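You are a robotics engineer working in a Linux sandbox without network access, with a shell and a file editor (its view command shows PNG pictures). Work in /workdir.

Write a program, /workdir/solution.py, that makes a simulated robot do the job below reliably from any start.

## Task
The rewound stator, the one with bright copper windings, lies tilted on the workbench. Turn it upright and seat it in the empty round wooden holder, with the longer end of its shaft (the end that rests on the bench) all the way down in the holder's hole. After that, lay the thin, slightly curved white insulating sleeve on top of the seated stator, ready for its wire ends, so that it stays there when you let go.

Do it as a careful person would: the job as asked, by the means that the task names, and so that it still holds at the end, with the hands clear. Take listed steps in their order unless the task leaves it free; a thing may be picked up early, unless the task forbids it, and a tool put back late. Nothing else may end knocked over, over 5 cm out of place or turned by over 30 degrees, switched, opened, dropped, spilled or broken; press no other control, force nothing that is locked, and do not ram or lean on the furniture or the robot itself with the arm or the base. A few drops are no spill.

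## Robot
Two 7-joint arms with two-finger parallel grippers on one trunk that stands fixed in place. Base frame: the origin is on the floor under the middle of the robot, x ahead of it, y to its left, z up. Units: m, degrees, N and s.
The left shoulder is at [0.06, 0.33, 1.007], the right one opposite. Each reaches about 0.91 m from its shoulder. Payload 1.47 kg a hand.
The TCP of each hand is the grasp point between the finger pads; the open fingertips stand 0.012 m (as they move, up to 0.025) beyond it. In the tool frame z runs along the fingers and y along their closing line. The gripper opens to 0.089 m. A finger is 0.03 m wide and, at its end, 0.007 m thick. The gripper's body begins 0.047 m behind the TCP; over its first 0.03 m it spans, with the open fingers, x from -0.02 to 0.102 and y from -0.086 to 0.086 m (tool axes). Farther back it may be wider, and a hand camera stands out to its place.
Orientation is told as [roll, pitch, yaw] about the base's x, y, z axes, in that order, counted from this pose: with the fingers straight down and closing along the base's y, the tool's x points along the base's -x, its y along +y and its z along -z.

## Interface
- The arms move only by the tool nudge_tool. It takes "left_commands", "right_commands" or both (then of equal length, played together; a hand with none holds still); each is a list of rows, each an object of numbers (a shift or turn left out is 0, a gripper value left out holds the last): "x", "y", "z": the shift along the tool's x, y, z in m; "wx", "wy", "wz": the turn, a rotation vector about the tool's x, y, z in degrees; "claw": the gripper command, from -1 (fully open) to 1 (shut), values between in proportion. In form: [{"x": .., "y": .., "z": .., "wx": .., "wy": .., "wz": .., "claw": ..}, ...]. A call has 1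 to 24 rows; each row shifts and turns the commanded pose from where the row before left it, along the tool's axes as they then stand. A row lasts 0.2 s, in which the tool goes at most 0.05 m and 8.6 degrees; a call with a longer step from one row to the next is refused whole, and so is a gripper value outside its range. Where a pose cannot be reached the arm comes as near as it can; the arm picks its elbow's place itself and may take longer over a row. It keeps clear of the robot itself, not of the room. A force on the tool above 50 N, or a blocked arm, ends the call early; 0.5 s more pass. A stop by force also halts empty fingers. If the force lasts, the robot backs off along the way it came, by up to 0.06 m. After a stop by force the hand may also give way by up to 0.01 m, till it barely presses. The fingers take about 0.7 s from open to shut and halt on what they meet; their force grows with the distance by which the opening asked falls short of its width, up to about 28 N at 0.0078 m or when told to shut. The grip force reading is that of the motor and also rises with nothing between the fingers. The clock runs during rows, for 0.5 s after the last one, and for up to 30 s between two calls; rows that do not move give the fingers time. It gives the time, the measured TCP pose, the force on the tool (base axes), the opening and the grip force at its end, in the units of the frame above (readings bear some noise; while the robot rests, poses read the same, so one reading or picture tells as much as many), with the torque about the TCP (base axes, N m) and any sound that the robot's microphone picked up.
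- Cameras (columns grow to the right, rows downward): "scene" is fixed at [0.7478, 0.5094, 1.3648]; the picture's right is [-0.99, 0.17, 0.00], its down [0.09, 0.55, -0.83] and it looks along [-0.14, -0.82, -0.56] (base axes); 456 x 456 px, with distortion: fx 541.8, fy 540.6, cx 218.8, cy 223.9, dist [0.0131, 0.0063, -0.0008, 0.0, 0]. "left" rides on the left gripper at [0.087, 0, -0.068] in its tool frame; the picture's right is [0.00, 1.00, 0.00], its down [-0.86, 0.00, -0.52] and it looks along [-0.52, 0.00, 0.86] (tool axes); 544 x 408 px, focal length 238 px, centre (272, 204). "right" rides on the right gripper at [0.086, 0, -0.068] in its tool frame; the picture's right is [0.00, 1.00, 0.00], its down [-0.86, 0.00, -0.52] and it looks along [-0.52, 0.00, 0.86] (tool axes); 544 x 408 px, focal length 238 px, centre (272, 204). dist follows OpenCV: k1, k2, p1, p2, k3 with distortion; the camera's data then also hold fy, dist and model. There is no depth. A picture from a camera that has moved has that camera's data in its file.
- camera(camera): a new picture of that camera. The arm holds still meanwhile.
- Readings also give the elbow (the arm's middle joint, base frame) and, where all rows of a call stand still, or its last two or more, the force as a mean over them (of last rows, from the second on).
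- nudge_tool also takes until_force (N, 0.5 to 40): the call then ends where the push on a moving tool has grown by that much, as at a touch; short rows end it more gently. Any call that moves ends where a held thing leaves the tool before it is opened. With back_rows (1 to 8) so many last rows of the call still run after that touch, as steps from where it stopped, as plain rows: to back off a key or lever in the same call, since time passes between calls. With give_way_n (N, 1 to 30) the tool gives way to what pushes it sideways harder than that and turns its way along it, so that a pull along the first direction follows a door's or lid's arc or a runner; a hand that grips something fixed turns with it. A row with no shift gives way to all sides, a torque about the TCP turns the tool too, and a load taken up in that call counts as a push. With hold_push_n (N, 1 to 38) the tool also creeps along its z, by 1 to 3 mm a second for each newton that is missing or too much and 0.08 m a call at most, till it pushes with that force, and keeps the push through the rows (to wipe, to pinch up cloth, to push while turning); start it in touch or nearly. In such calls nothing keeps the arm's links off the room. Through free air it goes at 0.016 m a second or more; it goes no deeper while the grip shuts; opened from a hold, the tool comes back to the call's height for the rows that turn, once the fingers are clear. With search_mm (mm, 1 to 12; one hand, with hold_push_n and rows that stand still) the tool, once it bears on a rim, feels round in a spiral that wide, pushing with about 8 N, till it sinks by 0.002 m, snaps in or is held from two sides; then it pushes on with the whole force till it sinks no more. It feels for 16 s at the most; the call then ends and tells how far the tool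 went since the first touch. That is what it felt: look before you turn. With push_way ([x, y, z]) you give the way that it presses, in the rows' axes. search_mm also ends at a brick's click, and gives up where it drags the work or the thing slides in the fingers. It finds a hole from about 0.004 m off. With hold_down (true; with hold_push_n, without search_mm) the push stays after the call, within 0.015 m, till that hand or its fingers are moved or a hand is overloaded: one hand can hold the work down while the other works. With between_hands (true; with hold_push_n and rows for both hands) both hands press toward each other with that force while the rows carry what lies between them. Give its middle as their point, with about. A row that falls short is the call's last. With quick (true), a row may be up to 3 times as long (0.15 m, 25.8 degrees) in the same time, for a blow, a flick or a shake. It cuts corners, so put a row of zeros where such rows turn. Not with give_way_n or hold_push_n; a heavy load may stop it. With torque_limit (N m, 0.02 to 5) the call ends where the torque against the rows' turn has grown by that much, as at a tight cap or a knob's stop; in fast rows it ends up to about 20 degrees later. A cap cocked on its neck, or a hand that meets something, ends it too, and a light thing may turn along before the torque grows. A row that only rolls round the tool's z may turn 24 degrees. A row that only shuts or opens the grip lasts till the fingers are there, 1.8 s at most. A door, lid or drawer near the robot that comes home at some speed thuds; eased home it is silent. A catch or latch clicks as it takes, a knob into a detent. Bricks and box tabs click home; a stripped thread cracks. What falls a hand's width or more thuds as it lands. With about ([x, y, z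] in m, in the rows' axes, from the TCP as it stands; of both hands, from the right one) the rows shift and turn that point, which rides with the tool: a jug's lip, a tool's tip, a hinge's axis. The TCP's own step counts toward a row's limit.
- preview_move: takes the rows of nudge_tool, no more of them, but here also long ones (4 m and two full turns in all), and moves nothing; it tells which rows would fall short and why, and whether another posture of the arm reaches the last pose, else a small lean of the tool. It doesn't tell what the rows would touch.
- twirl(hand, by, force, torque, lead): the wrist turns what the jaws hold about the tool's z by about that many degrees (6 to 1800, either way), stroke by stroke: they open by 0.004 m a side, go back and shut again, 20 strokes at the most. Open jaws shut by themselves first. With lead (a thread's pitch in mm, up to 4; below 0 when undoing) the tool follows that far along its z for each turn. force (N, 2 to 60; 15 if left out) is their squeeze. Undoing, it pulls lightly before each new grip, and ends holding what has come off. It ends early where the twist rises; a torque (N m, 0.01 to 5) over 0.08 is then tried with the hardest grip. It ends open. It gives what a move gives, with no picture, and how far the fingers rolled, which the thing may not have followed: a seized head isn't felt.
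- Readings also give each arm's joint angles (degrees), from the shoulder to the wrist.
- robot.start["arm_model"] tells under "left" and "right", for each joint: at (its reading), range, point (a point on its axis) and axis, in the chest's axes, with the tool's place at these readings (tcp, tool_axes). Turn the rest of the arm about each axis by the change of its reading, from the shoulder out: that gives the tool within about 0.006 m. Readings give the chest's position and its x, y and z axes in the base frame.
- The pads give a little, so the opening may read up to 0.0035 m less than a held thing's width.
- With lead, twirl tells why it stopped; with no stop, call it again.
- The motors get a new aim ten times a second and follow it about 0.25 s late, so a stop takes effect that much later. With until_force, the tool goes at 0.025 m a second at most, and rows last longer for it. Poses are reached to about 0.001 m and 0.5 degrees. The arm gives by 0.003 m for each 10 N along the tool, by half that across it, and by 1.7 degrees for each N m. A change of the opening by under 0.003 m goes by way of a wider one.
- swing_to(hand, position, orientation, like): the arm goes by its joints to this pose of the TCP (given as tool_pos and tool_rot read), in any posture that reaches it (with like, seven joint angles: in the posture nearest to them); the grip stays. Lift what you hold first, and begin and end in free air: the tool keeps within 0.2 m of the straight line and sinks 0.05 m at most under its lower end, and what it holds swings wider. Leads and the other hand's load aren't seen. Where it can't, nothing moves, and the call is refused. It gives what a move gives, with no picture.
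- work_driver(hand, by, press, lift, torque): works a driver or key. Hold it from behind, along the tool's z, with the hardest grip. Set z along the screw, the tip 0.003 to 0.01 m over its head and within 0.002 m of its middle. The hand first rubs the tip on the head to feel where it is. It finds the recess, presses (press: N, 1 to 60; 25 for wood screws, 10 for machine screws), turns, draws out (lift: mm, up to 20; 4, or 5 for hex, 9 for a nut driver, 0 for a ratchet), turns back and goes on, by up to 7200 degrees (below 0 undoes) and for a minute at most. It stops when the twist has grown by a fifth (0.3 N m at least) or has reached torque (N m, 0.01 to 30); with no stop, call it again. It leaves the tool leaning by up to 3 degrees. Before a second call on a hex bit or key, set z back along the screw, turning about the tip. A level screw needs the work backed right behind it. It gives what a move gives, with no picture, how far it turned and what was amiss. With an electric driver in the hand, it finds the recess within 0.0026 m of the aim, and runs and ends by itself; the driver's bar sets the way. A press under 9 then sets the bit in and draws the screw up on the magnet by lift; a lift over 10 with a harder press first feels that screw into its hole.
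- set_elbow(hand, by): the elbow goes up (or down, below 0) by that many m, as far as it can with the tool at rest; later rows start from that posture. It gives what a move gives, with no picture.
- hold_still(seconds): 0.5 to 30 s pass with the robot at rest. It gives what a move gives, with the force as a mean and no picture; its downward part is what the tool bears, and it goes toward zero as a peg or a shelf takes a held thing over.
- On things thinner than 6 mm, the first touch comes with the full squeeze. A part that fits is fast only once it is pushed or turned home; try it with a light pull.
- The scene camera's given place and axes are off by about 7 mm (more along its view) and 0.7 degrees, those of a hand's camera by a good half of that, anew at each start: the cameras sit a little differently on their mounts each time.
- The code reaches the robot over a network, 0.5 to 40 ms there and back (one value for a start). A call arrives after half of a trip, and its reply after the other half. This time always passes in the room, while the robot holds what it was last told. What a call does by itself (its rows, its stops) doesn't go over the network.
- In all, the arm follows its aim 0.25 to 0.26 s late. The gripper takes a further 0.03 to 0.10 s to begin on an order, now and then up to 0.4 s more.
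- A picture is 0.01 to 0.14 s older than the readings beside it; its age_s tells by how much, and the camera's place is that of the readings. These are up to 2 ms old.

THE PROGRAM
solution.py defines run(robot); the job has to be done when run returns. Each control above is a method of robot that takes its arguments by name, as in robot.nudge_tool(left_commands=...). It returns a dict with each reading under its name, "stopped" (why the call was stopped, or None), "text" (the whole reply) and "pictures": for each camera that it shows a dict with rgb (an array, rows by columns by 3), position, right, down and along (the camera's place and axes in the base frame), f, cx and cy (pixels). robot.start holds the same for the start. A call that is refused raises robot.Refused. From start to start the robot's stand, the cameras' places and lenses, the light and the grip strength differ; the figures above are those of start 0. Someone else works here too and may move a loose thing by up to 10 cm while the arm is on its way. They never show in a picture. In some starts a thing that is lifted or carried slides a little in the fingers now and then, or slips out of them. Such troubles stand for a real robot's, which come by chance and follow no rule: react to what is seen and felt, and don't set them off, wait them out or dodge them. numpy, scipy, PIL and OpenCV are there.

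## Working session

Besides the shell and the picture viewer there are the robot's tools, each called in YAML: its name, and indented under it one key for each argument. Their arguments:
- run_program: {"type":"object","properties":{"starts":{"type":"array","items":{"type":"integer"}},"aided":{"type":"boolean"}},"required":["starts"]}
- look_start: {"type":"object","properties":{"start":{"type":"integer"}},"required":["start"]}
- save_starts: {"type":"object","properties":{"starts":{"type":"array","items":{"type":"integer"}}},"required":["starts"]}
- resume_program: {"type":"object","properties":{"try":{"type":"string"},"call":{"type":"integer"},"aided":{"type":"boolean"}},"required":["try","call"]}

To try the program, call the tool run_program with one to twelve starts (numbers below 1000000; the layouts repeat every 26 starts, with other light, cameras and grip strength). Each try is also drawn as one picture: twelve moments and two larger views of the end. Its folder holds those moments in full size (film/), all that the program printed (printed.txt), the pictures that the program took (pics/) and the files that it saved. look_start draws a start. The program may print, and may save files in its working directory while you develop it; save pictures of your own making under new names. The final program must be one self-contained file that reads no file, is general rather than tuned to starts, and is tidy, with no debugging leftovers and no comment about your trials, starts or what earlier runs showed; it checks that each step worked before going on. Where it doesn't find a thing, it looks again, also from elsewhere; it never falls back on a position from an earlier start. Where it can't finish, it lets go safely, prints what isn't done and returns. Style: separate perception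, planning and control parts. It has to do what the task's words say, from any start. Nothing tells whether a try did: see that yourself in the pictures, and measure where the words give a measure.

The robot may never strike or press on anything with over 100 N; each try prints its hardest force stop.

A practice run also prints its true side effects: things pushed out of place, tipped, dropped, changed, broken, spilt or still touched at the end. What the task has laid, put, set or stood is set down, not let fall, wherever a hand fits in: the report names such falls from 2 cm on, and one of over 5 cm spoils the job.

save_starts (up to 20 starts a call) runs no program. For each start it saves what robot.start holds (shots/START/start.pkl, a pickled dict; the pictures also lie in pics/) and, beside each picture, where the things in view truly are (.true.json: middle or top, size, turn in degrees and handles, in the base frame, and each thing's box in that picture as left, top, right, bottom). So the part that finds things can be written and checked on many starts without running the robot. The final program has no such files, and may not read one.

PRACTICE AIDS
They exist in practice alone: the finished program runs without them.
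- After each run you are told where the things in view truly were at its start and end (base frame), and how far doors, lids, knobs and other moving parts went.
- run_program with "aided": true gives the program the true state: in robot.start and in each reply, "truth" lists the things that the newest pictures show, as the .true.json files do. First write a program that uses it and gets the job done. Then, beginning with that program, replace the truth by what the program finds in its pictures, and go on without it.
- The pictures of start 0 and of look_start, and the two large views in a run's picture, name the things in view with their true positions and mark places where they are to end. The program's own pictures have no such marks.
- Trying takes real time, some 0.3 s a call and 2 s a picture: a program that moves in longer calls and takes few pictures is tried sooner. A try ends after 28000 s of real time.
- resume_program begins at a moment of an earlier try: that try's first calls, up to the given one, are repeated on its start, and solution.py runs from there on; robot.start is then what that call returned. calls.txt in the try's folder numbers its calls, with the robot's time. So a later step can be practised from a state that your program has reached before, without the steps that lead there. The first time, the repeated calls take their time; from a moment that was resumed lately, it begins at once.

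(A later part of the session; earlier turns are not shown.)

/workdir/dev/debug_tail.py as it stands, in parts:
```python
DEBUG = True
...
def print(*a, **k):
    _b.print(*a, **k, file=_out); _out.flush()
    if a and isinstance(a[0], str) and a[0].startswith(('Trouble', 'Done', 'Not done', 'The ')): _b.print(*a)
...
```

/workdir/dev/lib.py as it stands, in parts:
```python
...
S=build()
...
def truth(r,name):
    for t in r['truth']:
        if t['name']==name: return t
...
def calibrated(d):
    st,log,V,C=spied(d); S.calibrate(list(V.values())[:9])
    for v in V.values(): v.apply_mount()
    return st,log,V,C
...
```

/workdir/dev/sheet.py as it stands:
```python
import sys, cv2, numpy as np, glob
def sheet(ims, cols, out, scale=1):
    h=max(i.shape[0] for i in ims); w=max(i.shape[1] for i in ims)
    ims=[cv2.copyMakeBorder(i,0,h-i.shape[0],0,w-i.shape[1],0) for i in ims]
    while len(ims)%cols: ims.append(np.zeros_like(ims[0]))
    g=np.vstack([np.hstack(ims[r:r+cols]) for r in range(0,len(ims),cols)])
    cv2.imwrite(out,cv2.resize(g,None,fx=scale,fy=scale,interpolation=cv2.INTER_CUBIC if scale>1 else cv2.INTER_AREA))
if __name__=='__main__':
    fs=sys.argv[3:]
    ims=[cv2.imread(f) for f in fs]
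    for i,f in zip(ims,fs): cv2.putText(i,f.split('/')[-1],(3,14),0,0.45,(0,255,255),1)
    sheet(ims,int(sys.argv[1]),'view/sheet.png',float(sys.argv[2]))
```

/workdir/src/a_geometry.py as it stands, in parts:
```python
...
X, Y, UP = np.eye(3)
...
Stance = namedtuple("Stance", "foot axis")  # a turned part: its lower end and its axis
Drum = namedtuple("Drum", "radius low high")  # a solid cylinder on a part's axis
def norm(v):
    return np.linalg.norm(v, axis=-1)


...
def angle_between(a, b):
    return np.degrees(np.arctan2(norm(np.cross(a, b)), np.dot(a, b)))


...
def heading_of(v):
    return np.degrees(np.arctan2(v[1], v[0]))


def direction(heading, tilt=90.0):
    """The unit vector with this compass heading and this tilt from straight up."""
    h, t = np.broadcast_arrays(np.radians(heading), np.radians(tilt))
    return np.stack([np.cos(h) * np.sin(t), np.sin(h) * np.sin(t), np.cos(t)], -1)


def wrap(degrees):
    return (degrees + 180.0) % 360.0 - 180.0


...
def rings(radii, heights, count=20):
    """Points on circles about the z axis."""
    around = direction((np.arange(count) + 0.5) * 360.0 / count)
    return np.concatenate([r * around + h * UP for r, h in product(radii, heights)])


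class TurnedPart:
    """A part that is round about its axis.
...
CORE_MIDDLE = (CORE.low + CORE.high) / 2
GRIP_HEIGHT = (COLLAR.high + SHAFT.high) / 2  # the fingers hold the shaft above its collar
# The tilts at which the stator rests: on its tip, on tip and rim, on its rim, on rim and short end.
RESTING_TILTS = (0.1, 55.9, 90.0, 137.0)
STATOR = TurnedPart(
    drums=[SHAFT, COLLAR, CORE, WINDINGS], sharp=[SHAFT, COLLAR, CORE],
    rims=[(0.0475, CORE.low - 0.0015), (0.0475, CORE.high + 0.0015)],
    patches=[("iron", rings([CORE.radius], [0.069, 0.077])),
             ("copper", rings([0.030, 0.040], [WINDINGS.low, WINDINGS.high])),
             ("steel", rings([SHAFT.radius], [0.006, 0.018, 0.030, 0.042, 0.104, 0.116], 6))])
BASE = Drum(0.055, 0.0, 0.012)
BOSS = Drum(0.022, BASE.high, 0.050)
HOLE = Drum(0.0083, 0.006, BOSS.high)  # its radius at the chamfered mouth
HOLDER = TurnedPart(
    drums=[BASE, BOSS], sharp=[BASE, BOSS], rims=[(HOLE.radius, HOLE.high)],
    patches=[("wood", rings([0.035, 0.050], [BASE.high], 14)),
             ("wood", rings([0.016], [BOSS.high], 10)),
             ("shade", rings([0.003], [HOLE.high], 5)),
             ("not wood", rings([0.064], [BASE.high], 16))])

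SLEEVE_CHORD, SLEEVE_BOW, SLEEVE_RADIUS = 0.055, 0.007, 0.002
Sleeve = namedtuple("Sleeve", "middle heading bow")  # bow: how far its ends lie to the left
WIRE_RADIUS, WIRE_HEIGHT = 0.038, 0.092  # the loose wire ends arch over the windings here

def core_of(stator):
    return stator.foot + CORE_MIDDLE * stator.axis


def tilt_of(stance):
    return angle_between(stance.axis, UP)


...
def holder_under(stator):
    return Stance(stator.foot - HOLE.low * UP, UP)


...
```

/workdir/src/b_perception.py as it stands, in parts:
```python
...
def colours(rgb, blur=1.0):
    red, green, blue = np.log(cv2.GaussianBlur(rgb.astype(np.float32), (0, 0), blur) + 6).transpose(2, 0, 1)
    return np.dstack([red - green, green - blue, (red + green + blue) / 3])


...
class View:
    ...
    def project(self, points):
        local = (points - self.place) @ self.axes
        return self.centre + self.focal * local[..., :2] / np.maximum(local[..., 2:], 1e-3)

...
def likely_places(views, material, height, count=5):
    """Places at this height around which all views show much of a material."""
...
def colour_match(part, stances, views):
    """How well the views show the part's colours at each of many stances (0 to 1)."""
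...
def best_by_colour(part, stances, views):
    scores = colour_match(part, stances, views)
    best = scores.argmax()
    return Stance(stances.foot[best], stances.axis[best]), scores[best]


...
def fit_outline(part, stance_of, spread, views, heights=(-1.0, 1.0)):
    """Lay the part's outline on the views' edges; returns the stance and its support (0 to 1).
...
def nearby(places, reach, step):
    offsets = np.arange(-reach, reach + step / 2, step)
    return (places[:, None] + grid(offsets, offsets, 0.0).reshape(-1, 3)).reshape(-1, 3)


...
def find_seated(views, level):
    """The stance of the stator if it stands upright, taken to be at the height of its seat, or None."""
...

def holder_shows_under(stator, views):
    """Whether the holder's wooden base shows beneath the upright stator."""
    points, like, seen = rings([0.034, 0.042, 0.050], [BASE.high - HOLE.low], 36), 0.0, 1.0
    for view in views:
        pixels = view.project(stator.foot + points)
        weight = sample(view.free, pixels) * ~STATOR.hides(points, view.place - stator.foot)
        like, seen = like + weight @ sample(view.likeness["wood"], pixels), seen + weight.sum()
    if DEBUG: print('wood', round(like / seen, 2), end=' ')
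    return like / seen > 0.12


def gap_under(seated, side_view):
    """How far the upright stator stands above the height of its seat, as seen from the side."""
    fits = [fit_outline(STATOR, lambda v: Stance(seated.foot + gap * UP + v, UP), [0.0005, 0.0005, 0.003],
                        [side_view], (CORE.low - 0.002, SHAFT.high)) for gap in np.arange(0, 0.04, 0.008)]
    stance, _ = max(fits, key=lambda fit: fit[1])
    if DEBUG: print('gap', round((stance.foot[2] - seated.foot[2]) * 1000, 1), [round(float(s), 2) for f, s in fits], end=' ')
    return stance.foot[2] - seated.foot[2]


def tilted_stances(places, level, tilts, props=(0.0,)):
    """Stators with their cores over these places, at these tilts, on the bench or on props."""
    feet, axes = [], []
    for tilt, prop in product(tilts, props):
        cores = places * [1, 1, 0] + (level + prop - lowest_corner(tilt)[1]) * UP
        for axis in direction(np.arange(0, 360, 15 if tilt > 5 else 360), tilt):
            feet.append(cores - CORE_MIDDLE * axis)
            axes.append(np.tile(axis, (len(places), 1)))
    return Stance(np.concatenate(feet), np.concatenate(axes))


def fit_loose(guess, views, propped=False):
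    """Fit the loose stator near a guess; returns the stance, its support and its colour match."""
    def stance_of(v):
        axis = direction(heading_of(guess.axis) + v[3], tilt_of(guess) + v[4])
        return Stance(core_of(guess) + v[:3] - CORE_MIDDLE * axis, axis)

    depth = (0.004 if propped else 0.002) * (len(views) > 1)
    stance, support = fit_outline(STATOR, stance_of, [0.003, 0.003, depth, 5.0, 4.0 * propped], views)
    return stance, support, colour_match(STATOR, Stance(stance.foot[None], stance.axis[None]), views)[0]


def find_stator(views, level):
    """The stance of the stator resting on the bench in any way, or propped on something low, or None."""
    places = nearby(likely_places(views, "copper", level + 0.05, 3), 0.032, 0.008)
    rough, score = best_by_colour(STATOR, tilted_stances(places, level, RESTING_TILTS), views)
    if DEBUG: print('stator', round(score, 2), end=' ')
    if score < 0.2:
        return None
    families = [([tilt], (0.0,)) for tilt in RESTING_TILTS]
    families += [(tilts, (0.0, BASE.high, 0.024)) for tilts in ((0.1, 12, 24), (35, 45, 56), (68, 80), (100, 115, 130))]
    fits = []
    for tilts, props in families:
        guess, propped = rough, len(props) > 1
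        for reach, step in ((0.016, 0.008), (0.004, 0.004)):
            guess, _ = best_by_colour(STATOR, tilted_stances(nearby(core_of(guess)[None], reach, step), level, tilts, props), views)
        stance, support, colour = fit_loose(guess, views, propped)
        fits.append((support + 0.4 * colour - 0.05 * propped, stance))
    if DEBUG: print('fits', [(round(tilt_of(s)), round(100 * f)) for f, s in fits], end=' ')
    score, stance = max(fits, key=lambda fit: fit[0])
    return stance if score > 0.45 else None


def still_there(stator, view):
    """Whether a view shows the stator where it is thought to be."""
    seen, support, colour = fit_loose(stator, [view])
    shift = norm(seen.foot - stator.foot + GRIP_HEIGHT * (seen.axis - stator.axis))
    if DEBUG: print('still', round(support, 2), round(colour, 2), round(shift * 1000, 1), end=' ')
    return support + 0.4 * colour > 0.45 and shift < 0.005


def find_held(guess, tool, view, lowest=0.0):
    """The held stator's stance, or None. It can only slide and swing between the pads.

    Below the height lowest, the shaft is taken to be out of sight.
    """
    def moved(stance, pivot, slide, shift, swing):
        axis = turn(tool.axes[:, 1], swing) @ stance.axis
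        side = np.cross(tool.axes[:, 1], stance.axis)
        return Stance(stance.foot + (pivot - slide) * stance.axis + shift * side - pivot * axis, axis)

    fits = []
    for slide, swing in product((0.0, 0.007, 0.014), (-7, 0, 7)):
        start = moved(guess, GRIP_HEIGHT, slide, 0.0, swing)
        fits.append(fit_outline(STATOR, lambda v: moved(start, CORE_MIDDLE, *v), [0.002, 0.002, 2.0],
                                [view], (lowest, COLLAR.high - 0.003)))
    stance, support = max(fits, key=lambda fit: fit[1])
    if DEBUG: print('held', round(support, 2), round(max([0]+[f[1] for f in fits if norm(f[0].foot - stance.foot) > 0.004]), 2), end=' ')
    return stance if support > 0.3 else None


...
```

```bash
cd /workdir; cat src/e_job.py; cat dev/make.sh dev/debug_tail.py dev/x_drop.py dev/lib.py dev/o.sh
```

```text
# ======================================================================================
# The job
# ======================================================================================

ATTEMPTS = 5
USUAL_BENCH = 0.75  # only to aim the first pictures; the true height is measured

# Rounds of wide views, each further round from elsewhere:
# (hand, x and y aimed at, the tool's heading, lean and spin, distance).
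SURVEYS = [[("left", 0.72, 0.12, -15, 35, 0, 0.45), ("left", 0.72, 0.02, -25, 45, -50, 0.42),
            ("right", 0.72, -0.25, 5, 31, 0, 0.47), ("right", 0.72, -0.15, 15, 35, 50, 0.42),
            ("right", 0.72, -0.18, 10, 58, 0, 0.42)],
           [("left", 0.72, 0.25, 0, 40, 0, 0.45), ("right", 0.72, -0.42, -15, 40, 0, 0.45),
            ("right", 0.85, -0.15, 20, 45, 0, 0.45), ("right", 0.70, -0.05, 30, 40, -40, 0.42)]]
PARKING = {"left": Pose(np.array([0.52, 0.36, 1.10]), leaning(0, 35)),
           "right": Pose(np.array([0.52, -0.36, 1.10]), leaning(0, 35))}

# Where to try next, across and along the closing line, when the tip lands on the hole's rim.
PECKS = 0.001 * np.array([(0, 0), (0, 1.2), (0, -1.2), (0, 0), (1.3, 0), (-1.3, 0), (0, 2.4), (0, -2.4),
                          (1.5, 1.5), (-1.5, -1.5), (1.5, -1.5), (-1.5, 1.5), (0, 3.6), (0, -3.6)])


class Scene:
    """Takes pictures from where they are needed and keeps the cameras calibrated."""

    def __init__(self, arms):
        self.arms, self.level = arms, USUAL_BENCH
        self.album = self.wide = self.survey(SURVEYS[0])
        self.level = bench_level(calibrate(self.album))

    @property
    def free_height(self):
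        """A height at which the TCP passes over everything on the bench."""
        return self.level + 0.19

    def view_from(self, arm, pose):
        arm.travel(pose, self.free_height)
        if arm.opening < FULL_OPENING - 0.003:
            arm.grip(FULL_OPENING)
        return arm.look()

    def views_from(self, shots):
        """The views of those (arm, pose) shots that can be taken."""
        views = []
        for arm, pose in shots:
            try:
                views.append(self.view_from(arm, pose))
            except Trouble:
                continue
        if not views:
            raise Trouble("no place to look from can be reached")
        return views

    def park(self, hand):
        if not self.arms[hand].is_at(PARKING[hand], 0.02):
            self.arms[hand].travel(PARKING[hand], self.free_height)

    def survey(self, shots):
        views = []
        for hand, other in (("left", "right"), ("right", "left")):
            self.park(other)
            views += self.views_from((self.arms[hand], viewpoint(np.array([x, y, self.level]), leaning(*way), distance))
                                     for who, x, y, *way, distance in shots if who == hand)
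        return views

    def close_views(self, target):
        """A slanting view of a place and one from above it."""
        self.park("left")
        arm = self.arms["right"]
        heading = arm.model.outward(target)
        views = self.views_from([(arm, viewpoint(target, leaning(heading, 60), 0.27)),
                                 (arm, viewpoint(target, leaning(heading, 33), 0.22))])
        if len(self.album) < 10:
            self.album = self.album + views
            calibrate(self.album)
        return views

    def side_view(self, foot, right_poses=()):
        """The left hand's view of the holder's place, along the right hand's closing line."""
        self.park("right")
        arm, heading = self.arms["left"], working_heading(self.arms["right"].model, foot) + 90
        target = np.r_[foot[:2], self.level + BOSS.high]
        return self.view_from(arm, plan_lookout(arm.model, target, heading, right_poses))

    def locate(self, name, find, place_of, hint=None):
        """Find a thing in close views: by a hint, by the last wide views, or by new ones."""
        def rough_finds():
            yield hint
            yield find(self.wide)
            for shots in SURVEYS:
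                self.wide = self.survey(shots)
                yield find(self.wide)

        for rough in rough_finds():
            for _ in range(2):
                found = rough and find(self.close_views(place_of(rough)))
                if found and norm(place_of(found) - place_of(rough)) < 0.04:
                    return found
                rough = found
        raise Trouble(f"the {name} is nowhere to be seen")


class Watch:
    """The left hand's camera, standing beside the holder while the stator is put in."""

    def __init__(self, scene, holder, right_poses):
        self.arm, self.holder = scene.arms["left"], holder
        seen = refit_holder(holder, [scene.side_view(holder.foot, right_poses)])
        if not seen or norm(seen.foot - holder.foot) > 0.005:
            raise Trouble("the holder is not where it was")
        self.offset = holder.foot - seen.foot  # what is left between the two cameras' calibrations

    def look(self):
        """A new view; the holder's place is renewed if it has moved."""
        view = self.arm.look()
        view.place = view.place + self.offset
        holder = refit_holder(self.holder, [view]) or find_holder([view], self.holder.foot[2])
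        if holder and norm(holder.foot - self.holder.foot) > 0.0007:
            self.holder = holder
        if DEBUG: note('watch', self.holder.foot, holder and holder.foot - self.holder.foot)
        return view, holder is not None


class StatorStep:
    """One attempt to take the lying stator, stand it up and seat it."""

    def __init__(self, scene, holder, stator):
        self.scene, self.arm, self.stator = scene, scene.arms["right"], stator
        self.heading = working_heading(self.arm.model, holder.foot)
        self.plan = plan_stator(self.arm.model, stator, holder, self.heading)
        self.watch = Watch(scene, holder, self.plan.poses)
        self.hold = None

    def run(self):
        self.take()
        try:
            self.carry(*self.plan.path[1:])
            self.bring_over_hole()
            self.insert()
        except Trouble:
            self.put_back()
            raise
        finally:
            self.let_go()

    @property
    def stance(self):
        return held_stance(self.arm.pose, self.hold)

    @property
    def holding(self):
        return self.arm.opening > SHAFT.radius

    def check_grip(self):
        if not self.holding:
            raise Trouble("the stator slipped out of the fingers")

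    def height_over(self, level):
        return self.stance.foot[2] - self.watch.holder.foot[2] - level

    def take(self):
        """Close in on the shaft, look once more in case it was moved, and grip it."""
        if not still_there(self.stator, self.scene.view_from(self.arm, self.plan.approach)):
            raise Trouble("the stator is not where it was")
        self.arm.grip(APPROACH_OPENING)
        for extra in (0.0, 0.002, 0.004):
            grasp = Pose(self.plan.grasp.place + extra * self.stator.axis, self.plan.grasp.axes)
            self.arm.reach(grasp, step=0.005, until_force=8)
            self.arm.grip(0.0)
            if abs(self.arm.opening - 2 * SHAFT.radius) < 0.0016:
                self.hold = hold_of(self.arm.pose, self.stator)
                return
            self.arm.grip(APPROACH_OPENING)
        raise Trouble("the fingers did not close on the shaft")

    def carry(self, *path, **options):
        """Move the held stator through (stance, tool axes) steps; returns whether it met something."""
        stopped = self.arm.move(*(tool_for(self.hold, *step) for step in path), **{"step": 0.012, **options})
        self.check_grip()
        if stopped and "until_force" not in options:
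            raise Trouble("the stator met something on its way")
        return bool(stopped)

    def upright_at(self, foot):
        return Stance(foot, UP), self.plan.path[-1][1]

    def over_hole(self, height, offset=(0, 0)):
        closing = direction(self.heading + 90)
        aside = offset[0] * np.cross(closing, UP) + offset[1] * closing
        return self.upright_at(mouth_of(self.watch.holder) + height * UP + aside)

    def check_hold(self, lowest_seen=0.0):
        """See how the stator sits in the fingers now; returns whether the holder is in view too."""
        self.arm.rest(1)
        self.check_grip()
        view, holder_seen = self.watch.look()
        stance = find_held(self.stance, self.arm.pose, view, lowest_seen)
        if stance:
            self.hold = hold_of(self.arm.pose, stance)
        if DEBUG: note('hold', self.hold.foot, self.hold.axis, 'tip', self.stance.foot - self.watch.holder.foot, 'axis', self.stance.axis)
        return stance is not None and holder_seen

    def bring_over_hole(self):
        self.check_hold()
        over = self.over_hole(0.018)
        self.carry(self.upright_at(np.r_[self.stance.foot[:2], over[0].foot[2]]), over)

    def aim(self, offset):
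        """Bring the tip to just above the hole, upright, correcting by what the watch sees."""
        for _ in range(6):
            if not self.check_hold():
                raise Trouble("the stator and the holder cannot be made out from the side")
            hover = self.over_hole(0.006, offset)
            miss = hover[0].foot - self.stance.foot
            if norm(miss[:2]) < 0.0008 and abs(miss[2]) < 0.004 and angle_between(self.stance.axis, UP) < 1.5:
                return
            if norm(miss[:2]) > 0.008 or miss[2] > 0.004:
                high = self.over_hole(0.014, offset)
                self.carry(self.upright_at(np.r_[self.stance.foot[:2], high[0].foot[2]]), high)
            self.carry(hover, step=0.008)

    def lower(self, depth, step, force):
        """Lower the stator straight down until it meets something; returns whether it did."""
        touched = self.arm.feel_down(depth, step, force)
        self.check_grip()
        return touched

    def insert(self):
        """Feel the tip into the hole and lower it till it stands on the bottom."""
        for offset in PECKS:
            self.aim(offset)
            if not self.lower(self.height_over(BOSS.high) + 0.008, 0.0015, 4):
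                break
            if DEBUG: note('peck failed', offset, self.height_over(BOSS.high))
            self.arm.move(raised(self.arm.pose, 0.006), step=0.004)
        else:
            raise Trouble("the shaft does not find the hole")
        for force in (6, 12, 18):
            touched = self.lower(self.height_over(HOLE.low) + 0.008, 0.003, force)
            if touched and self.height_over(HOLE.low) > 0.004:
                self.check_hold(BOSS.high)
            if DEBUG: note('bottom', touched, self.height_over(HOLE.low))
            if touched and self.height_over(HOLE.low) < 0.005:
                return
        raise Trouble("the shaft sticks in the hole")

    def put_back(self):
        """Lay a stator that is still held back on the bench, the way it came."""
        if not self.holding:
            return
        stand = self.plan.path[-1][0].foot
        if norm((self.stance.foot - stand)[:2]) > 0.02:
            height = self.over_hole(0.018)[0].foot[2]
            self.carry(*(self.upright_at(np.r_[foot[:2], height]) for foot in (self.stance.foot, stand)))
        done = np.argmin([angle_between(stance.axis, self.stance.axis) for stance, _ in self.plan.path])
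        self.carry(*self.plan.path[done::-1], until_force=15)

    def let_go(self):
        self.arm.grip(APPROACH_OPENING)
        self.arm.move(raised(self.arm.pose, 0.045), step=0.015)


class SleeveStep:
    """One attempt to pinch the sleeve and lay it on the seated stator."""

    def __init__(self, scene, sleeve, stator, wires):
        self.scene, self.arm = scene, scene.arms["right"]
        self.sleeve, self.stator, self.wires = sleeve, stator, wires
        self.pinch = None

    def run(self):
        self.close_in()
        self.take()
        try:
            self.lay()
        except Trouble:
            self.put_back()
            raise
        finally:
            self.let_go()

    @property
    def holding(self):
        """The pads give so much that the sleeve may read as a fraction of its width."""
        return self.arm.opening > 0.0003

    def close_in(self):
        """Bring the hand over the sleeve, following it if it has been moved."""
        for _ in range(3):
            self.pinch = plan_pick(self.arm.model, self.sleeve, self.stator)
            view = self.scene.view_from(self.arm, raised(self.pinch.pose, 0.03))
            seen = find_sleeve([view], self.sleeve.middle[2], self.sleeve.middle)
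            if not seen:
                break
            shift = seen.middle - self.sleeve.middle
            if DEBUG: note('sleeve', self.sleeve.middle, 'seen', shift, 'pitch', self.pinch.pitch, 'open', self.pinch.opening, 'bank', np.degrees(np.arcsin(self.pinch.pose.axes[2, 1])))
            if abs(shift @ direction(seen.heading + 90)) < 0.003 and norm(shift) < 0.008:
                return
            self.sleeve = seen
        raise Trouble("the sleeve is not where it was")

    def touch_down(self, pose):
        """Lower the hand to about this pose until it meets something; returns whether it did."""
        self.arm.reach(raised(pose, 0.014), 0.0015, step=0.005, until_force=6)
        return self.arm.feel_down(0.022, 0.0015, 3)

    def take(self):
        """Narrow the fingers and feel for the bench again before shutting, so that both tips are low."""
        self.arm.grip(self.pinch.opening)
        self.touch_down(self.pinch.pose)
        self.arm.grip(NARROW_OPENING)
        self.arm.feel_down(0.005, 0.001, 3)
        self.arm.grip(0.0)
        if DEBUG: note('pinch', self.arm.pose.place - self.pinch.pose.place, self.arm.opening)
        if not self.holding or self.arm.opening > NARROW_OPENING:
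            self.let_go()
            raise Trouble("the fingers did not close on the sleeve")

    def carry_over(self, pose):
        """Carry the sleeve straight up and across, so that it stays above the bench."""
        for way in (self.arm.pose, pose):
            stopped = self.arm.move(carrying_pose(self.arm.model, way, self.stator), step=0.015)
            if not self.holding:
                raise Trouble("the sleeve slipped out of the fingers")
            if stopped:
                raise Trouble("the sleeve met something on its way")

    def lay(self):
        """Bring the sleeve over the stator, following that if it has been moved, and set it down."""
        for _ in range(3):
            place = plan_laying(self.arm.model, self.pinch, self.stator, self.wires)
            if DEBUG: note('lay at', heading_of(place.place + FINGERTIP * place.axes[:, 2] - self.stator.foot), np.degrees(np.arcsin(place.axes[2, :2])).round().tolist(), (self.wires[::20] * 1000).round().astype(int).tolist())
            self.carry_over(place)
            seen = find_seated([self.arm.look()], self.scene.level)
            if DEBUG: note('before laying', seen and seen.foot - self.stator.foot)
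            if not seen or norm(seen.foot - self.stator.foot) < 0.006:
                break
            self.stator = seen
        touched = self.touch_down(place)
        if DEBUG: note('laid', self.arm.pose.place - place.place, self.arm.opening)
        if not touched:
            raise Trouble("the top of the stator is not where it was")

    def put_back(self):
        """Lay a sleeve that is still held back where it was taken."""
        if self.holding:
            self.carry_over(self.pinch.pose)
            self.touch_down(self.pinch.pose)

    def let_go(self):
        self.arm.grip(RELEASE_OPENING)
        self.arm.move(raised(self.arm.pose, 0.04), step=0.008)


class Job:
    """The two steps of the job, each of which can be tried again until its result is seen."""

    def __init__(self, robot):
        self.arms = {hand: Arm(robot, hand) for hand in ("left", "right")}
        self.scene = self.holder = self.stator = self.sleeve = None
        self.seated = self.top_views = None

    def find_holder(self, views):
        return find_holder(views, self.scene.level)

    def find_stator(self, views):
        return find_stator(views, self.scene.level)

    def find_sleeve(self, views):
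        """The sleeve on the bench or, failing that, on something low."""
        heights = self.scene.level + SLEEVE_RADIUS + np.array([0.0, BASE.high, 0.025])
        return next(filter(None, (find_sleeve(views, height) for height in heights)), None)

    def stator_stands(self):
        """Look at the holder's place from above: does the stator stand upright in it?"""
        seat = self.seated or seat_of(self.holder)
        self.top_views = self.scene.close_views(seat.foot + WINDINGS.high * UP)
        found = find_seated(self.top_views, self.scene.level)
        if DEBUG: note('stands', found and found.foot - seat.foot)
        if not found or not holder_shows_under(found, self.top_views):
            return False
        self.seated = found
        return True

    def stator_is_seated(self):
        if not self.stator_stands():
            return False
        return gap_under(self.seated, self.scene.side_view(self.seated.foot)) < 0.006

    def seat_stator(self):
        self.scene = self.scene or Scene(self.arms)
        if self.stator and self.stator_is_seated():
            return
        self.holder = self.scene.locate("empty holder", self.find_holder, mouth_of, self.holder)
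        self.scene.level = self.holder.foot[2]
        self.stator = self.scene.locate("stator", self.find_stator, core_of, self.stator)
        if DEBUG: note('holder', self.holder.foot, 'stator', self.stator.foot + 0.061 * self.stator.axis, heading_of(self.stator.axis), tilt_of(self.stator), versus_truth(self.arms['right'].robot, self.stator))
        step = StatorStep(self.scene, self.holder, self.stator)
        try:
            step.run()
        finally:
            self.holder, self.seated = step.watch.holder, None
        if not self.stator_is_seated():
            raise Trouble("the stator is not seen all the way down in the holder")

    def sleeve_is_laid(self):
        """Look at the stator from above: does the sleeve lie on it?"""
        if not self.stator_stands():
            raise Trouble("the stator is no longer seen in the holder")
        top = self.seated.foot + (WINDINGS.high + SLEEVE_RADIUS) * UP
        sleeve = find_sleeve(self.top_views, top[2], top, CORE.radius)
        if DEBUG: note('sleeve on top', sleeve and sleeve.middle - top)
        return sleeve is not None and norm(sleeve.middle - top) < WINDINGS.radius

    def lay_sleeve(self):
        if self.sleeve and self.sleeve_is_laid():
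            return
        wires = wire_evidence(self.top_views[-1], self.seated)
        self.sleeve = self.scene.locate("sleeve", self.find_sleeve, lambda s: s.middle, self.sleeve)
        SleeveStep(self.scene, self.sleeve, self.seated, wires).run()
        if not self.sleeve_is_laid():
            raise Trouble("the sleeve is not seen on top of the stator")

    def clear_hands(self):
        for hand, arm in self.arms.items():
            try:
                arm.travel(PARKING[hand], self.scene.free_height if self.scene else 1.0)
            except Trouble as trouble:
                print(f"The {hand} hand is not parked: {trouble}.")


def succeeds(step):
    """Run a step until it works, a few times at the most."""
    for _ in range(ATTEMPTS):
        try:
            step()
            return True
        except Trouble as trouble:
            print(f"Trouble: {trouble}.")
    return False


def run(robot):
    job = Job(robot)
    if not succeeds(job.seat_stator):
        print("Not done: the stator is not seated, and the sleeve is not laid on it.")
    elif not succeeds(job.lay_sleeve):
        print("Not done: the sleeve is not lying on the seated stator.")
    else:
        print("Done: the stator is seated and the sleeve lies on top of it.")
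    job.clear_hands()
#!/bin/bash
cd /workdir
if [ "$1" = final ]; then cat src/[a-e]_*.py | grep -v 'if DEBUG' > solution.py; else cat src/[a-e]_*.py dev/debug_tail.py $2 > solution.py; fi
python3 -m py_compile solution.py && wc -l solution.py


DEBUG = True
import builtins as _b, pickle as _p
_out = None
def print(*a, **k):
    _b.print(*a, **k, file=_out); _out.flush()
    if a and isinstance(a[0], str) and a[0].startswith(('Trouble', 'Done', 'Not done', 'The ')): _b.print(*a)
def note(*a):
    print(*[(np.round(x * 1000, 1).tolist() if isinstance(x, np.ndarray) and np.abs(x).max() < 2 else round(float(x), 4) if isinstance(x, float) else x) for x in a])
class _Spy:
    def __init__(s, r): s.r = r; s.start = r.start; s.Refused = r.Refused; s.log = []; s.n = 0
    def __getattr__(s, name):
        def f(**k):
            s.n += 1
            try: r = getattr(s.r, name)(**k)
            except s.r.Refused as e:
                print('#', s.n, name, 'REFUSED', str(e)[:200]); raise
            s.log.append((name, k, r)); h = k.get('hand') or k.get('camera') or ('left' if 'left_commands' in k else 'right')
            if name == 'camera': print('#', s.n, 'camera', h, end=' ')
            else:
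                extra = [l[:110] for l in r['text'].split('\n') if 'reach' in l or 'heard' in l or 'clear' in l]
                print('#', s.n, r['time_s'], name[:5], h[0], len(k.get(h + '_commands', [])), [round(1000 * x) for x in r[h + '_tool_pos']], [round(x) for x in r[h + '_joint angles']], 'w', r[h + '_grip_width'], 'Fz', r[h + '_contact_force'][2], (r['stopped'] or '')[:70], *extra)
            return r
        return f
_run = run
def run(robot):
    global _out
    _out = open('out.txt', 'w'); spy = _Spy(robot)
    try: _run(spy)
    finally: _p.dump((robot.start, spy.log), open('log.pkl', 'wb'))
def versus_truth(spy, stator):
    for n, k, r in spy.log[::-1]:
        if n == 'camera':
            for t in r.get('truth') or []:
                if t['name'] == 'rewound stator':
                    return 'TRUE %s yaw %s tilt %s err %s' % (t['centre'], t['yaw'], t.get('tilt'), np.round((stator.foot + .061 * stator.axis - t['centre']) * 1000, 1))
            return ''

import time as _t
_rng = np.random.default_rng(int(_t.time() * 1000) % 2 ** 31); _drops = [0]
_real = StatorStep.run
ATTEMPTS = 7
def _dropping(self):
    if _drops[0] >= 3: return _real(self)
    _drops[0] += 1
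    self.take()
    over = self.over_hole(0.018); last = self.plan.path[-1][0].foot
    path = self.plan.path[1:] + [self.upright_at(np.r_[last[:2], over[0].foot[2]]), over]
    poses = [tool_for(self.hold, *s) for s in path]
    rows = self.arm.rows_through(poses, 0.012); n0 = len(self.arm.rows_through(poses[:-2], 0.012))
    k = int(_rng.integers(n0 - 6, len(rows) - 1))
    rows = rows[:k + 3]; rows[k]['claw'] = 1 - 2 * 0.0135 / FULL_OPENING
    self.arm.play(rows[:k - 4]); self.arm.play(rows[k - 4:]); self.arm.rest(3)
    note('DROP at row', k - n0, 'tip', self.stance.foot - self.watch.holder.foot)
    self.let_go(); raise Trouble('dropped on purpose')
StatorStep.run = _dropping
Job.lay_sleeve = lambda self: None
import sys, types, pickle, glob, time, numpy as np, cv2
sys.path.insert(0,'/workdir/dev')
from sheet import sheet
np.set_printoptions(suppress=True, linewidth=220, precision=2)
def build(debug=True):
    m=types.ModuleType('S'); m.DEBUG=debug
    for f in sorted(glob.glob('/workdir/src/[a-z]_*.py')): exec(compile(open(f).read(),f,'exec'),m.__dict__)
    return m
S=build()
def load(d):
    st,log=pickle.load(open(d+'/log.pkl','rb')); L={}
    for n,r in log: L.setdefault(n,r)
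    return st,L,log
def truth(r,name):
    for t in r['truth']:
        if t['name']==name: return t
def tstator(r):
    t=truth(r,'rewound stator'); a=S.direction(t['yaw']-90,t['tilt']); return S.Stance(np.array(t['centre'])-0.061*a,a)
def tholder(r):
    H=np.array(truth(r,'right stator holder hole')['top']); H[2]=0.76; return S.Stance(H,S.UP)
def views(st,L):
    C={h:S.Camera(st['pictures'][h]) for h in ('left','right')}
    return {n:S.View(p,C[h]) for n,r in L.items() for h,p in r['pictures'].items() if h in C}
def overlay(v,items,centre,half=70,size=390):
    u=v.project(centre); u=np.round(u)+.5; k=size/(2*half)
    im=cv2.resize(cv2.getRectSubPix(v.rgb,(2*half,2*half),(float(u[0]),float(u[1])))[...,::-1],(size,size),interpolation=cv2.INTER_CUBIC)
    for part,s,col in items:
        if s is None: continue
        A=S.frame(s.axis,v.place-s.foot); p,_=part.outline((v.place-s.foot)@A,0.003)
        for q in (v.project(s.foot+p@A.T)-u)*k+size/2-.5: cv2.circle(im,tuple(np.round(q*16).astype(int)),12,col,-1,cv2.LINE_AA,4)
    return im
def cached(d):
    st,L,log=load(d); C={h:S.Camera(st['pictures'][h]) for h in ('left','right')}
    for h,m in pickle.load(open('dev/mounts.pkl','rb'))[d].items(): C[h].mount=m
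    return st,L,log,{n:S.View(p,C[h]) for n,r in L.items() for h,p in r['pictures'].items() if h in C},C
def spied(d):
    st,log=pickle.load(open(d+'/log.pkl','rb')); C={h:S.Camera(st['pictures'][h]) for h in ('left','right')}
    V={i+1:S.View(r['pictures'][k['camera']],C[k['camera']]) for i,(n,k,r) in enumerate(log) if n=='camera'}
    return st,log,V,C
def calibrated(d):
    st,log,V,C=spied(d); S.calibrate(list(V.values())[:9])
    for v in V.values(): v.apply_mount()
    return st,log,V,C
def show(V,keys,cols=3,scale=.8):
    ims=[]
    for k in keys:
        im=V[k].rgb[...,::-1].copy(); cv2.putText(im,str(k),(3,18),0,0.7,(0,255,255),2); ims.append(im)
    sheet(ims,cols,'view/sheet.png',scale)
#!/bin/bash
# notes only
sed -E 's/# [0-9]+ [0-9.]+ (nudge|swing) [lr] [0-9]+ \[[^]]*\] \[[^]]*\] w [0-9.-]+ Fz [0-9.-]+ *//; s/camera //; s/the force on the tool changed by.*/force/' /workdir/runs/$1/out.txt | grep -v '^ *$'
```

```bash
cd /workdir; dev/make.sh final; ls runs | tail -30; cat dev/t15.py; ls dev
```

```text
1442 solution.py
010_start7
010_start8
010_start9
011_start4
012_start4
013_start11
013_start13
013_start2
013_start3
013_start5
013_start9
014_start3
015_start3
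016_start13
016_start3
017_start13
018_start100
018_start101
018_start102
018_start103
018_start104
018_start105
018_start106
018_start107
019_start1
019_start2
019_start3
019_start4
019_start6
019_start7
from lib import *
for d,kss in (('runs/018_start101',[[58,61],[30,34],[13,16,19,5,8]]),('runs/016_start13',[[71,75],[79,83],[127,131]])):
    st,log,V,C=calibrated(d)
    for ks in kss:
        t=time.time(); s=S.find_stator([V[k] for k in ks],.76); print(s and (S.core_of(s)*1e3,round(S.heading_of(s.axis)),round(S.tilt_of(s))),round(time.time()-t,1))
for n in (100,101,102,103,104,105,106,107):
    st,log,V,C=calibrated('runs/018_start%d'%n); ks=list(V)[-2:]; vs=[V[k] for k in ks]
    S.holder_shows_under(S.find_seated(vs,.76),vs); print()
K=S.Kinematics(st,'right'); L=S.Kinematics(st,'left'); H=S.Stance(np.array([.775,-.16,.76]),S.UP)
for xy,hd,tilt in (((.778,-.283),8,55.9),((.778,-.283),0,.1),((.778,-.24),0,.1),((.778,-.04),0,55.9),((.778,-.04),90,55.9),((.85,-.16),0,55.9),((.77,-.25),90,55.9),((.77,-.265),-90,55.9)):
    ax=S.direction(hd,tilt); T=S.Stance(np.array([*xy,.76-S.lowest_corner(tilt)[1]])-.073*ax,ax); t=time.time()
    try:
        h=S.working_heading(K,H.foot); p=S.plan_stator(K,T,H,h); lo=S.plan_lookout(L,S.mouth_of(H),h+90,p.poses)
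        cam=lo.place+lo.axes@S.CAMERA_PLACE-S.mouth_of(H)
        print(xy,hd,tilt,'slant',round(S.angle_between(p.grasp.axes[:,2],-ax)),'lookout',round(S.norm(cam),2),round(S.heading_of(cam)-h-90),round(S.angle_between(cam,S.UP)),lo.place-H.foot,round(time.time()-t,1))
    except S.Trouble as e: print(xy,hd,tilt,e)
base.py
brief.py
cache.py
debug_tail.py
e1.py
e2.py
e3.py
e4.py
e5.py
e6.py
e7.py
e8.py
lib.py
make.sh
mounts.pkl
o.sh
overview.py
reach.py
sheet.py
st1.py
st2.py
t1.py
t10.py
t11.py
t12.py
t13.py
t14.py
t15.py
t16.py
t2.py
t3.py
t4.py
t5.py
t6.py
t7.py
t8.py
t9.py
v.py
vis.py
x_drop.py
x_sleeve.py
z2.py
z3.py
z4.py
z5.py
zoom.py
```

```bash
cd /workdir; for d in runs/018_start10[0-7] runs/019_start* runs/016*; do echo == $d; grep -n 'wood\|gap' $d/out.txt | sed -E 's/# [0-9]+ [0-9.]+ (nudge|swing).*//' | cut -c1-200; done
```

```text
== runs/018_start100
66:# 73 camera left gap -0.5 [0.53, 0.53, 0.38, 0.38, 0.38] sleeve 0.7 
== runs/018_start101
57:# 66 camera left gap -4.0 [0.42, 0.3, 0.31, 0.28, 0.23] sleeve 0.64 
== runs/018_start102
66:# 73 camera left gap -1.6 [0.53, 0.52, 0.38, 0.36, 0.39] sleeve 0.63 
== runs/018_start103
70:# 76 camera left gap 2.4 [0.49, 0.49, 0.39, 0.4, 0.4] sleeve 0.68 
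== runs/018_start104
81:# 84 camera left gap -3.0 [0.5, 0.5, 0.36, 0.35, 0.33] sleeve 0.69 
== runs/018_start105
73:# 78 camera left gap -1.7 [0.52, 0.5, 0.42, 0.43, 0.4] sleeve 0.63 
== runs/018_start106
82:# 85 camera left gap -1.7 [0.52, 0.5, 0.37, 0.38, 0.38] sleeve 0.64 
== runs/018_start107
73:# 78 camera left gap -0.1 [0.45, 0.42, 0.36, 0.36, 0.38] sleeve 0.56 
== runs/019_start1
== runs/019_start2
54:wood 0.16 
58:# 67 camera left gap -6.6 [0.57, 0.42, 0.38, 0.35, 0.36] Done: the stator is seated and the sleeve lies on top of it.
== runs/019_start3
== runs/019_start4
55:wood 0.02 
74:wood 0.02 
158:wood 0.11 
202:wood 0.21 
206:# 241 camera left gap 4.6 [0.55, 0.55, 0.55, 0.41, 0.37] Done: the stator is seated and the sleeve lies on top of it.
== runs/019_start6
216:wood 0.6 
220:# 244 camera left gap -2.5 [0.54, 0.54, 0.35, 0.36, 0.35] Done: the stator is seated and the sleeve lies on top of it.
== runs/019_start7
54:wood 0.05 
104:wood 0.06 
154:wood 0.08 
210:wood 0.09 
260:wood 0.08 
310:wood 0.07 
== runs/016_start13
151:# 171 camera left gap [(np.float64(-3.4), np.float64(0.51)), (np.float64(-3.2), np.float64(0.51)), (np.float64(9.1), np.float64(0.36)), (np.float64(22.2), np.float64(0.36)), (np.float64(33.5), np.
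== runs/016_start3
66:# 73 camera left gap [(np.float64(-0.8), np.float64(0.5)), (np.float64(0.0), np.float64(0.49)), (np.float64(24.2), np.float64(0.36)), (np.float64(24.7), np.float64(0.37)), (np.float64(24.2), np.flo
```

```bash
cd /workdir; python3 - <<'E'
import re
p='src/a_geometry.py'; s=open(p).read()
s=s.replace('''             ("not wood", rings([0.064], [BASE.high], 16))])
''','''             ("not wood", rings([0.064], [BASE.high], 16))])
FILLED_HOLDER = TurnedPart(  # the holder's outline, where the seated stator does not hide it
    drums=HOLDER.drums + [Drum(r, low + HOLE.low, high + HOLE.low) for r, low, high in STATOR.drums],
    sharp=[BASE, BOSS], rims=[], patches=[])
''')
open(p,'w').write(s)
E
cat > dev/t17.py <<'E'
from lib import *
import re
S.DEBUG=False
for d in sorted(glob.glob('runs/018_start10*'))+['runs/019_start2','runs/019_start4','runs/019_start6','runs/016_start13','runs/016_start3']:
    st,log,V,C=calibrated(d)
    ks=[int(m) for m in re.findall(r'# (\d+) camera left gap',open(d+'/out.txt').read())]
    for k in ks:
        tops=[j for j in V if j<k and log[j-1][1]['camera']=='right'][-2:]
        f=S.find_seated([V[j] for j in tops],.76); g=S.holder_under(f); out=[]
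        for vs in ([V[k]],[V[j] for j in tops],[V[k]]+[V[j] for j in tops]):
            s,sup=S.fit_outline(S.FILLED_HOLDER,lambda v:S.Stance(g.foot+v,S.UP),[.002,.002,0],vs)
            out.append((round(float(sup),2),round(float(S.norm(s.foot-g.foot))*1e3,1)))
        print(d,k,tops,out)
E
python3 dev/t17.py
```

```text
Traceback (most recent call last):
  File "/workdir/dev/t17.py", line 11, in <module>
    s,sup=S.fit_outline(S.FILLED_HOLDER,lambda v:S.Stance(g.foot+v,S.UP),[.002,.002,0],vs)
          ~~~~~~~~~~~~~^^^^^^^^^^^^^^^^^^^^^^^^^^^^^^^^^^^^^^^^^^^^^^^^^^^^^^^^^^^^^^^^^^^
  File "/workdir/src/b_perception.py", line 271, in fit_outline
    found = [edge_profiles(part, heights, stance_of, values, steps, view) for view in views]
             ~~~~~~~~~~~~~^^^^^^^^^^^^^^^^^^^^^^^^^^^^^^^^^^^^^^^^^^^^^^^
  File "/workdir/src/b_perception.py", line 241, in edge_profiles
    slopes = np.stack([sample(image, lines) for image in view.gradients], -1)
                       ~~~~~~^^^^^^^^^^^^^^
  File "/workdir/src/b_perception.py", line 39, in sample
    return np.concatenate(values).reshape(pixels.shape[:-1] + image.shape[2:])
           ~~~~~~~~~~~~~~^^^^^^^^
ValueError: need at least one array to concatenate
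```

```bash
cd /workdir; sed -i 's/for vs in (\[V\[k\]\],.*/for vs in ([V[k]],[V[k],V[tops[0]]]):/' dev/t17.py; python3 dev/t17.py
```

```text
runs/018_start100 73 [67, 70] [(0.63, 2.6), (0.63, 2.1)]Traceback (most recent call last):
  File "/workdir/dev/t17.py", line 10, in <module>
    for vs in ([V[k]],[V[k],V[tops[0]]]):
                ~^^^
KeyError: 66
```

```bash
cd /workdir; grep -n REFUSED runs/01[689]*/out.txt | cut -c1-260; sed -i 's/^    for k in ks:/    for k in ks:\n        k=max(j for j in V if j<=k)/' dev/t17.py; python3 dev/t17.py
```

```text
runs/018_start101/out.txt:53:# 62 swing_to REFUSED it found no way there; nothing moved
runs/018_start100 73 [67, 70] [(0.63, 2.6), (0.63, 2.1)]
runs/018_start101 65 [58, 61] [(0.27, 7.3), (0.24, 4.2)]
runs/018_start102 73 [67, 70] [(0.62, 2.8), (0.62, 1.9)]
runs/018_start103 76 [70, 73] [(0.6, 2.5), (0.6, 2.0)]
runs/018_start104 84 [78, 81] [(0.6, 3.7), (0.54, 2.6)]
runs/018_start105 78 [72, 75] [(0.62, 2.6), (0.64, 2.5)]
runs/018_start106 85 [79, 82] [(0.61, 5.4), (0.56, 4.4)]
runs/018_start107 78 [72, 75] [(0.61, 4.3), (0.55, 3.4)]
runs/019_start2 67 [59, 62] [(0.28, 8.3), (0.29, 8.0)]
runs/019_start4 241 [233, 236] [(0.31, 5.4), (0.32, 5.3)]
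runs/019_start6 244 [236, 239] [(0.61, 5.1), (0.54, 2.3)]
runs/016_start13 171 [165, 168] [(0.57, 3.4), (0.52, 2.3)]
runs/016_start3 73 [67, 70] [(0.61, 2.7), (0.63, 2.3)]
```

```bash
cd /workdir; python3 - <<'E'
def sub(p,a,b):
    s=open(p).read(); assert s.count(a)==1,(p,a,s.count(a)); open(p,'w').write(s.replace(a,b))
def between(p,a,b,new):
    s=open(p).read(); i=s.index(a); j=s.index(b,i); open(p,'w').write(s[:i]+new+s[j:])

P='src/b_perception.py'
between(P,'def holder_shows_under','def gap_under','''def holder_shows_under(stator, side_view):
    """Whether the holder's outline shows right beneath the upright stator."""
    foot = holder_under(stator).foot
    seen, support = fit_outline(FILLED_HOLDER, lambda v: Stance(foot + v, UP), [0.002, 0.002, 0.0], [side_view])
    if DEBUG: print('under', round(support, 2), round(1000 * norm(seen.foot - foot), 1), end=' ')
    return support > 0.43 and norm(seen.foot - foot) < 0.012


''')
between(P,'def find_stator(views','def still_there','''def fit_resting(views, level, places, tilts, props=(0.0,)):
    """The best (score, stance) of the stator over these places, at about these tilts and props."""
    guess, _ = best_by_colour(STATOR, tilted_stances(places, level, tilts, props), views)
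    places = nearby(core_of(guess)[None], 0.004, 0.004)
    guess, colour = best_by_colour(STATOR, tilted_stances(places, level, tilts, props), views)
    if colour < 0.1:
        return 0.0, guess
    stance, score = fit_loose(guess, views, propped=len(props) > 1)
    return score, stance


def find_stator(views, level):
    """The stance of the stator resting on the bench in any way, or on something low, or None."""
    places = likely_places(views, "copper", level + 0.05, 3)
    fits = [fit_resting(views, level, nearby(places, 0.04, 0.004), [ON_TIP], props) for props in ((0.0,), PROPS)]
    fits += [fit_resting(views, level, nearby(places, 0.032, 0.008), [tilt]) for tilt in (LYING, ON_RIM, UPSIDE_DOWN)]
    _, best = max(fits, key=lambda fit: fit[0])
    fits += [fit_resting(views, level, nearby(core_of(best)[None], 0.016, 0.008), tilts, PROPS)
             for tilts in ((12, 24), (35, 45, 56), (68, 80), (100, 115, 130))]
    if DEBUG: print('fits', [(round(tilt_of(s)), round(100 * f)) for f, s in fits], end=' ')
    score, stance = max(fits, key=lambda fit: fit[0])
    return stance if score > 0.52 else None


''')
between(P,'def fit_loose','def fit_resting','''def fit_loose(guess, views, propped=False):
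    """Fit the loose stator near a guess; returns the stance and a score of outline and colours."""
    def stance_of(v):
        axis = direction(heading_of(guess.axis) + v[3], tilt_of(guess) + v[4])
        return Stance(core_of(guess) + v[:3] - CORE_MIDDLE * axis, axis)

    depth = (0.004 if propped else 0.002) * (len(views) > 1)
    stance, support = fit_outline(STATOR, stance_of, [0.003, 0.003, depth, 5.0, 4.0 * propped], views)
    colour = colour_match(STATOR, Stance(stance.foot[None], stance.axis[None]), views)[0]
    return stance, support + 0.4 * colour - 0.05 * propped


''')
between(P,'def still_there','def find_held','''def still_there(stator, view):
    """Whether a view shows the stator where it is thought to be."""
    seen, score = fit_loose(stator, [view])
    shift = norm(seen.foot - stator.foot + GRIP_HEIGHT * (seen.axis - stator.axis))
    if DEBUG: print('still', round(score, 2), round(shift * 1000, 1), end=' ')
    return score > 0.45 and shift < 0.005


''')
sub(P,'''def tilted_stances(places, level, tilts, props=(0.0,)):''','''def tilted_stances(places, level, tilts, props):''')
G='src/a_geometry.py'
sub(G,'''# The tilts at which the stator rests: on its tip, on tip and rim, on its rim, on rim and short end.
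RESTING_TILTS = (0.1, 55.9, 90.0, 137.0)
''','''ON_TIP, LYING, ON_RIM, UPSIDE_DOWN = 0.1, 55.9, 90.0, 137.0  # the tilts at which the stator rests
PROPS = (0.0, 0.012, 0.024)  # the heights of low things that it may rest on
''')
E
cat > dev/t18.py <<'E'
from lib import *
import re,sys
from multiprocessing import Pool
def one(d):
    import io,contextlib
    o=io.StringIO()
    with contextlib.redirect_stdout(o):
        st,log,V,C=calibrated(d)
        R=[k for k in V if log[k-1][1]['camera']=='right']
        pairs=[(a,b) for a,b in zip(R,R[1:]) if b-a<=5 and abs(S.angle_between(V[a].axes[:,2],-S.UP)-29)<2 and S.angle_between(V[b].axes[:,2],-S.UP)<4]
        last=None;n=0
        for a,b in pairs:
            t=truth(log[b-1][2],'rewound stator')
            if not t: continue
            c=np.array(t['centre']); key=tuple(np.round(c,3))
            u=V[b].project(c)
            if abs(u[0]-272)>90 : continue
            if key==last: continue
            last=key
            t0=time.time(); s=S.find_stator([V[a],V[b]],.76)
            print('\n   ',d,a,b,'true',c,t['yaw'],t.get('tilt'),'->',s and ((s.foot+.061*s.axis-c)*1e3,round(S.wrap(S.heading_of(s.axis)+90)),round(S.tilt_of(s))),round(time.time()-t0,1))
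    return o.getvalue()
if __name__=='__main__':
    with Pool(3) as p:
        for r in p.imap(one,sys.argv[1:]): print(r,end='')
E
nproc; OMP_NUM_THREADS=1 python3 dev/t18.py runs/019_start*
```

```text
2
fits [(0, 39), (9, 35), (56, 65), (90, 47), (137, 47), (6, 36), (56, 60), (59, 60), (120, 58)] 
    runs/019_start1 30 34 true [ 0.77 -0.23  0.8 ] 98.0 56 -> (array([0.03, 0.3 , 1.06]), 98, 56) 23.8
fits [(0, 37), (2, 33), (56, 67), (90, 43), (137, 55), (24, 37), (58, 62), (59, 63), (123, 61)] 
    runs/019_start1 75 79 true [ 0.79 -0.23  0.8 ] 114.0 56 -> (array([-0.66, -0.17,  1.45]), 114, 56) 26.8
fits [(0, 36), (8, 33), (56, 68), (90, 47), (137, 50), (22, 36), (56, 63), (59, 62), (122, 60)] 
    runs/019_start1 120 124 true [ 0.79 -0.23  0.8 ] 114.0 56 -> (array([0.33, 0.2 , 0.72]), 115, 56) 27.1
fits [(0, 38), (5, 36), (56, 42), (90, 67), (137, 46), (22, 32), (62, 36), (90, 62), (90, 62)] 
    runs/019_start1 164 168 true [ 0.83 -0.21  0.81] 116.0 90 -> (array([-0.56, -0.84,  0.67]), 116, 90) 25.4
fits [(0, 34), (6, 31), (56, 68), (90, 43), (137, 44), (28, 38), (56, 63), (60, 63), (121, 61)] 
    runs/019_start2 30 34 true [ 0.72 -0.23  0.8 ] 98.0 56 -> (array([ 0.19, -0.06,  1.16]), 98, 56) 26.2
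fits [(0, 36), (15, 32), (56, 67), (90, 46), (137, 48), (24, 32), (56, 63), (61, 60), (123, 59)] 
    runs/019_start3 30 34 true [ 0.77 -0.28  0.8 ] 98.0 56 -> (array([0.85, 0.07, 1.13]), 98, 56) 24.9
fits [(0, 41), (15, 31), (56, 70), (90, 48), (137, 52), (16, 34), (56, 65), (75, 35), (123, 61)] 
    runs/019_start3 73 77 true [ 0.76 -0.29  0.8 ] 99.0 56 -> (array([0.58, 0.  , 0.6 ]), 99, 56) 23.6
fits [(0, 37), (1, 34), (56, 48), (90, 39), (137, 40), (12, 33), (51, 42), (68, 42), (93, 42)] 
    runs/019_start3 102 105 true [ 0.81 -0.22  0.05] 42.0 90 -> None 21.2
fits [(0, 40), (8, 34), (56, 68), (90, 46), (137, 46), (18, 34), (56, 63), (65, 52), (123, 59)] 
    runs/019_start4 30 34 true [ 0.77 -0.23  0.8 ] 98.0 56 -> (array([-0.23,  1.32,  2.55]), 98, 56) 22.8
fits [(0, 67), (1, 63), (56, 51), (90, 35), (137, 52), (13, 63), (41, 52), (67, 45), (131, 47)] 
    runs/019_start4 74 78 true [ 0.76 -0.23  0.82] 115.0 0 -> (array([-0.22,  0.2 , -1.29]), 91, 0) 26.2
fits [(0, 48), (7, 44), (56, 56), (90, 38), (137, 38), (21, 38), (46, 46), (65, 63), (123, 52)] 
    runs/019_start4 126 129 true [ 0.76 -0.18  0.8 ] 130.0 64 -> (array([-1.12,  0.34,  2.13]), -35, 65) 21.6
fits [(0, 65), (1, 65), (56, 50), (90, 49), (137, 54), (17, 53), (47, 54), (67, 51), (128, 51)] 
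    runs/019_start4 176 179 true [ 0.78 -0.14  0.83] -119.0 0 -> (array([ 2.87,  0.94, -6.57]), 89, 0) 22.8
fits [(0, 42), (0, 36), (56, 70), (90, 42), (137, 50), (25, 36), (56, 65), (60, 63), (123, 62)] 
    runs/019_start6 30 34 true [ 0.77 -0.28  0.8 ] 98.0 56 -> (array([0.4 , 0.07, 1.71]), 98, 56) 26.5
fits [(0, 37), (1, 33), (56, 71), (90, 39), (137, 51), (20, 29), (57, 68), (58, 68), (121, 64)] 
    runs/019_start6 74 78 true [ 0.79 -0.27  0.8 ] 109.0 56 -> (array([-0.12,  0.22,  1.61]), 108, 56) 23.5
fits [(0, 40), (2, 36), (56, 72), (90, 45), (137, 57), (26, 32), (56, 67), (58, 68), (123, 65)] 
    runs/019_start6 119 123 true [ 0.79 -0.27  0.8 ] 112.0 56 -> (array([ 0.32, -0.01,  1.29]), 115, 56) 19.5
fits [(0, 39), (8, 37), (56, 70), (90, 41), (137, 53), (34, 41), (52, 60), (62, 51), (121, 51)] 
    runs/019_start6 147 150 true [ 0.82 -0.25  0.8 ] 114.0 56 -> (array([-0.31, -0.99,  0.69]), 53, 56) 15.6
fits [(0, 70), (2, 65), (56, 58), (90, 52), (137, 61), (22, 60), (32, 58), (64, 53), (136, 58)] 
    runs/019_start6 236 239 true [ 0.78 -0.15  0.83] 165.0 0 -> (array([ 3.37,  0.05, -9.11]), 90, 0) 14.6
fits [(0, 34), (2, 32), (56, 71), (90, 50), (137, 50), (21, 36), (60, 66), (65, 56), (123, 63)] 
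    runs/019_start7 30 34 true [ 0.77 -0.23  0.8 ] 98.0 56 -> (array([1.13, 0.88, 0.03]), 98, 56) 24.5
fits [(0, 70), (2, 67), (56, 49), (90, 52), (137, 56), (9, 61), (33, 57), (53, 53), (127, 51)] 
    runs/019_start7 59 62 true [ 0.77 -0.15  0.83] 115.0 0 -> (array([ 3.69, -0.21, -6.05]), 95, 0) 15.2
```

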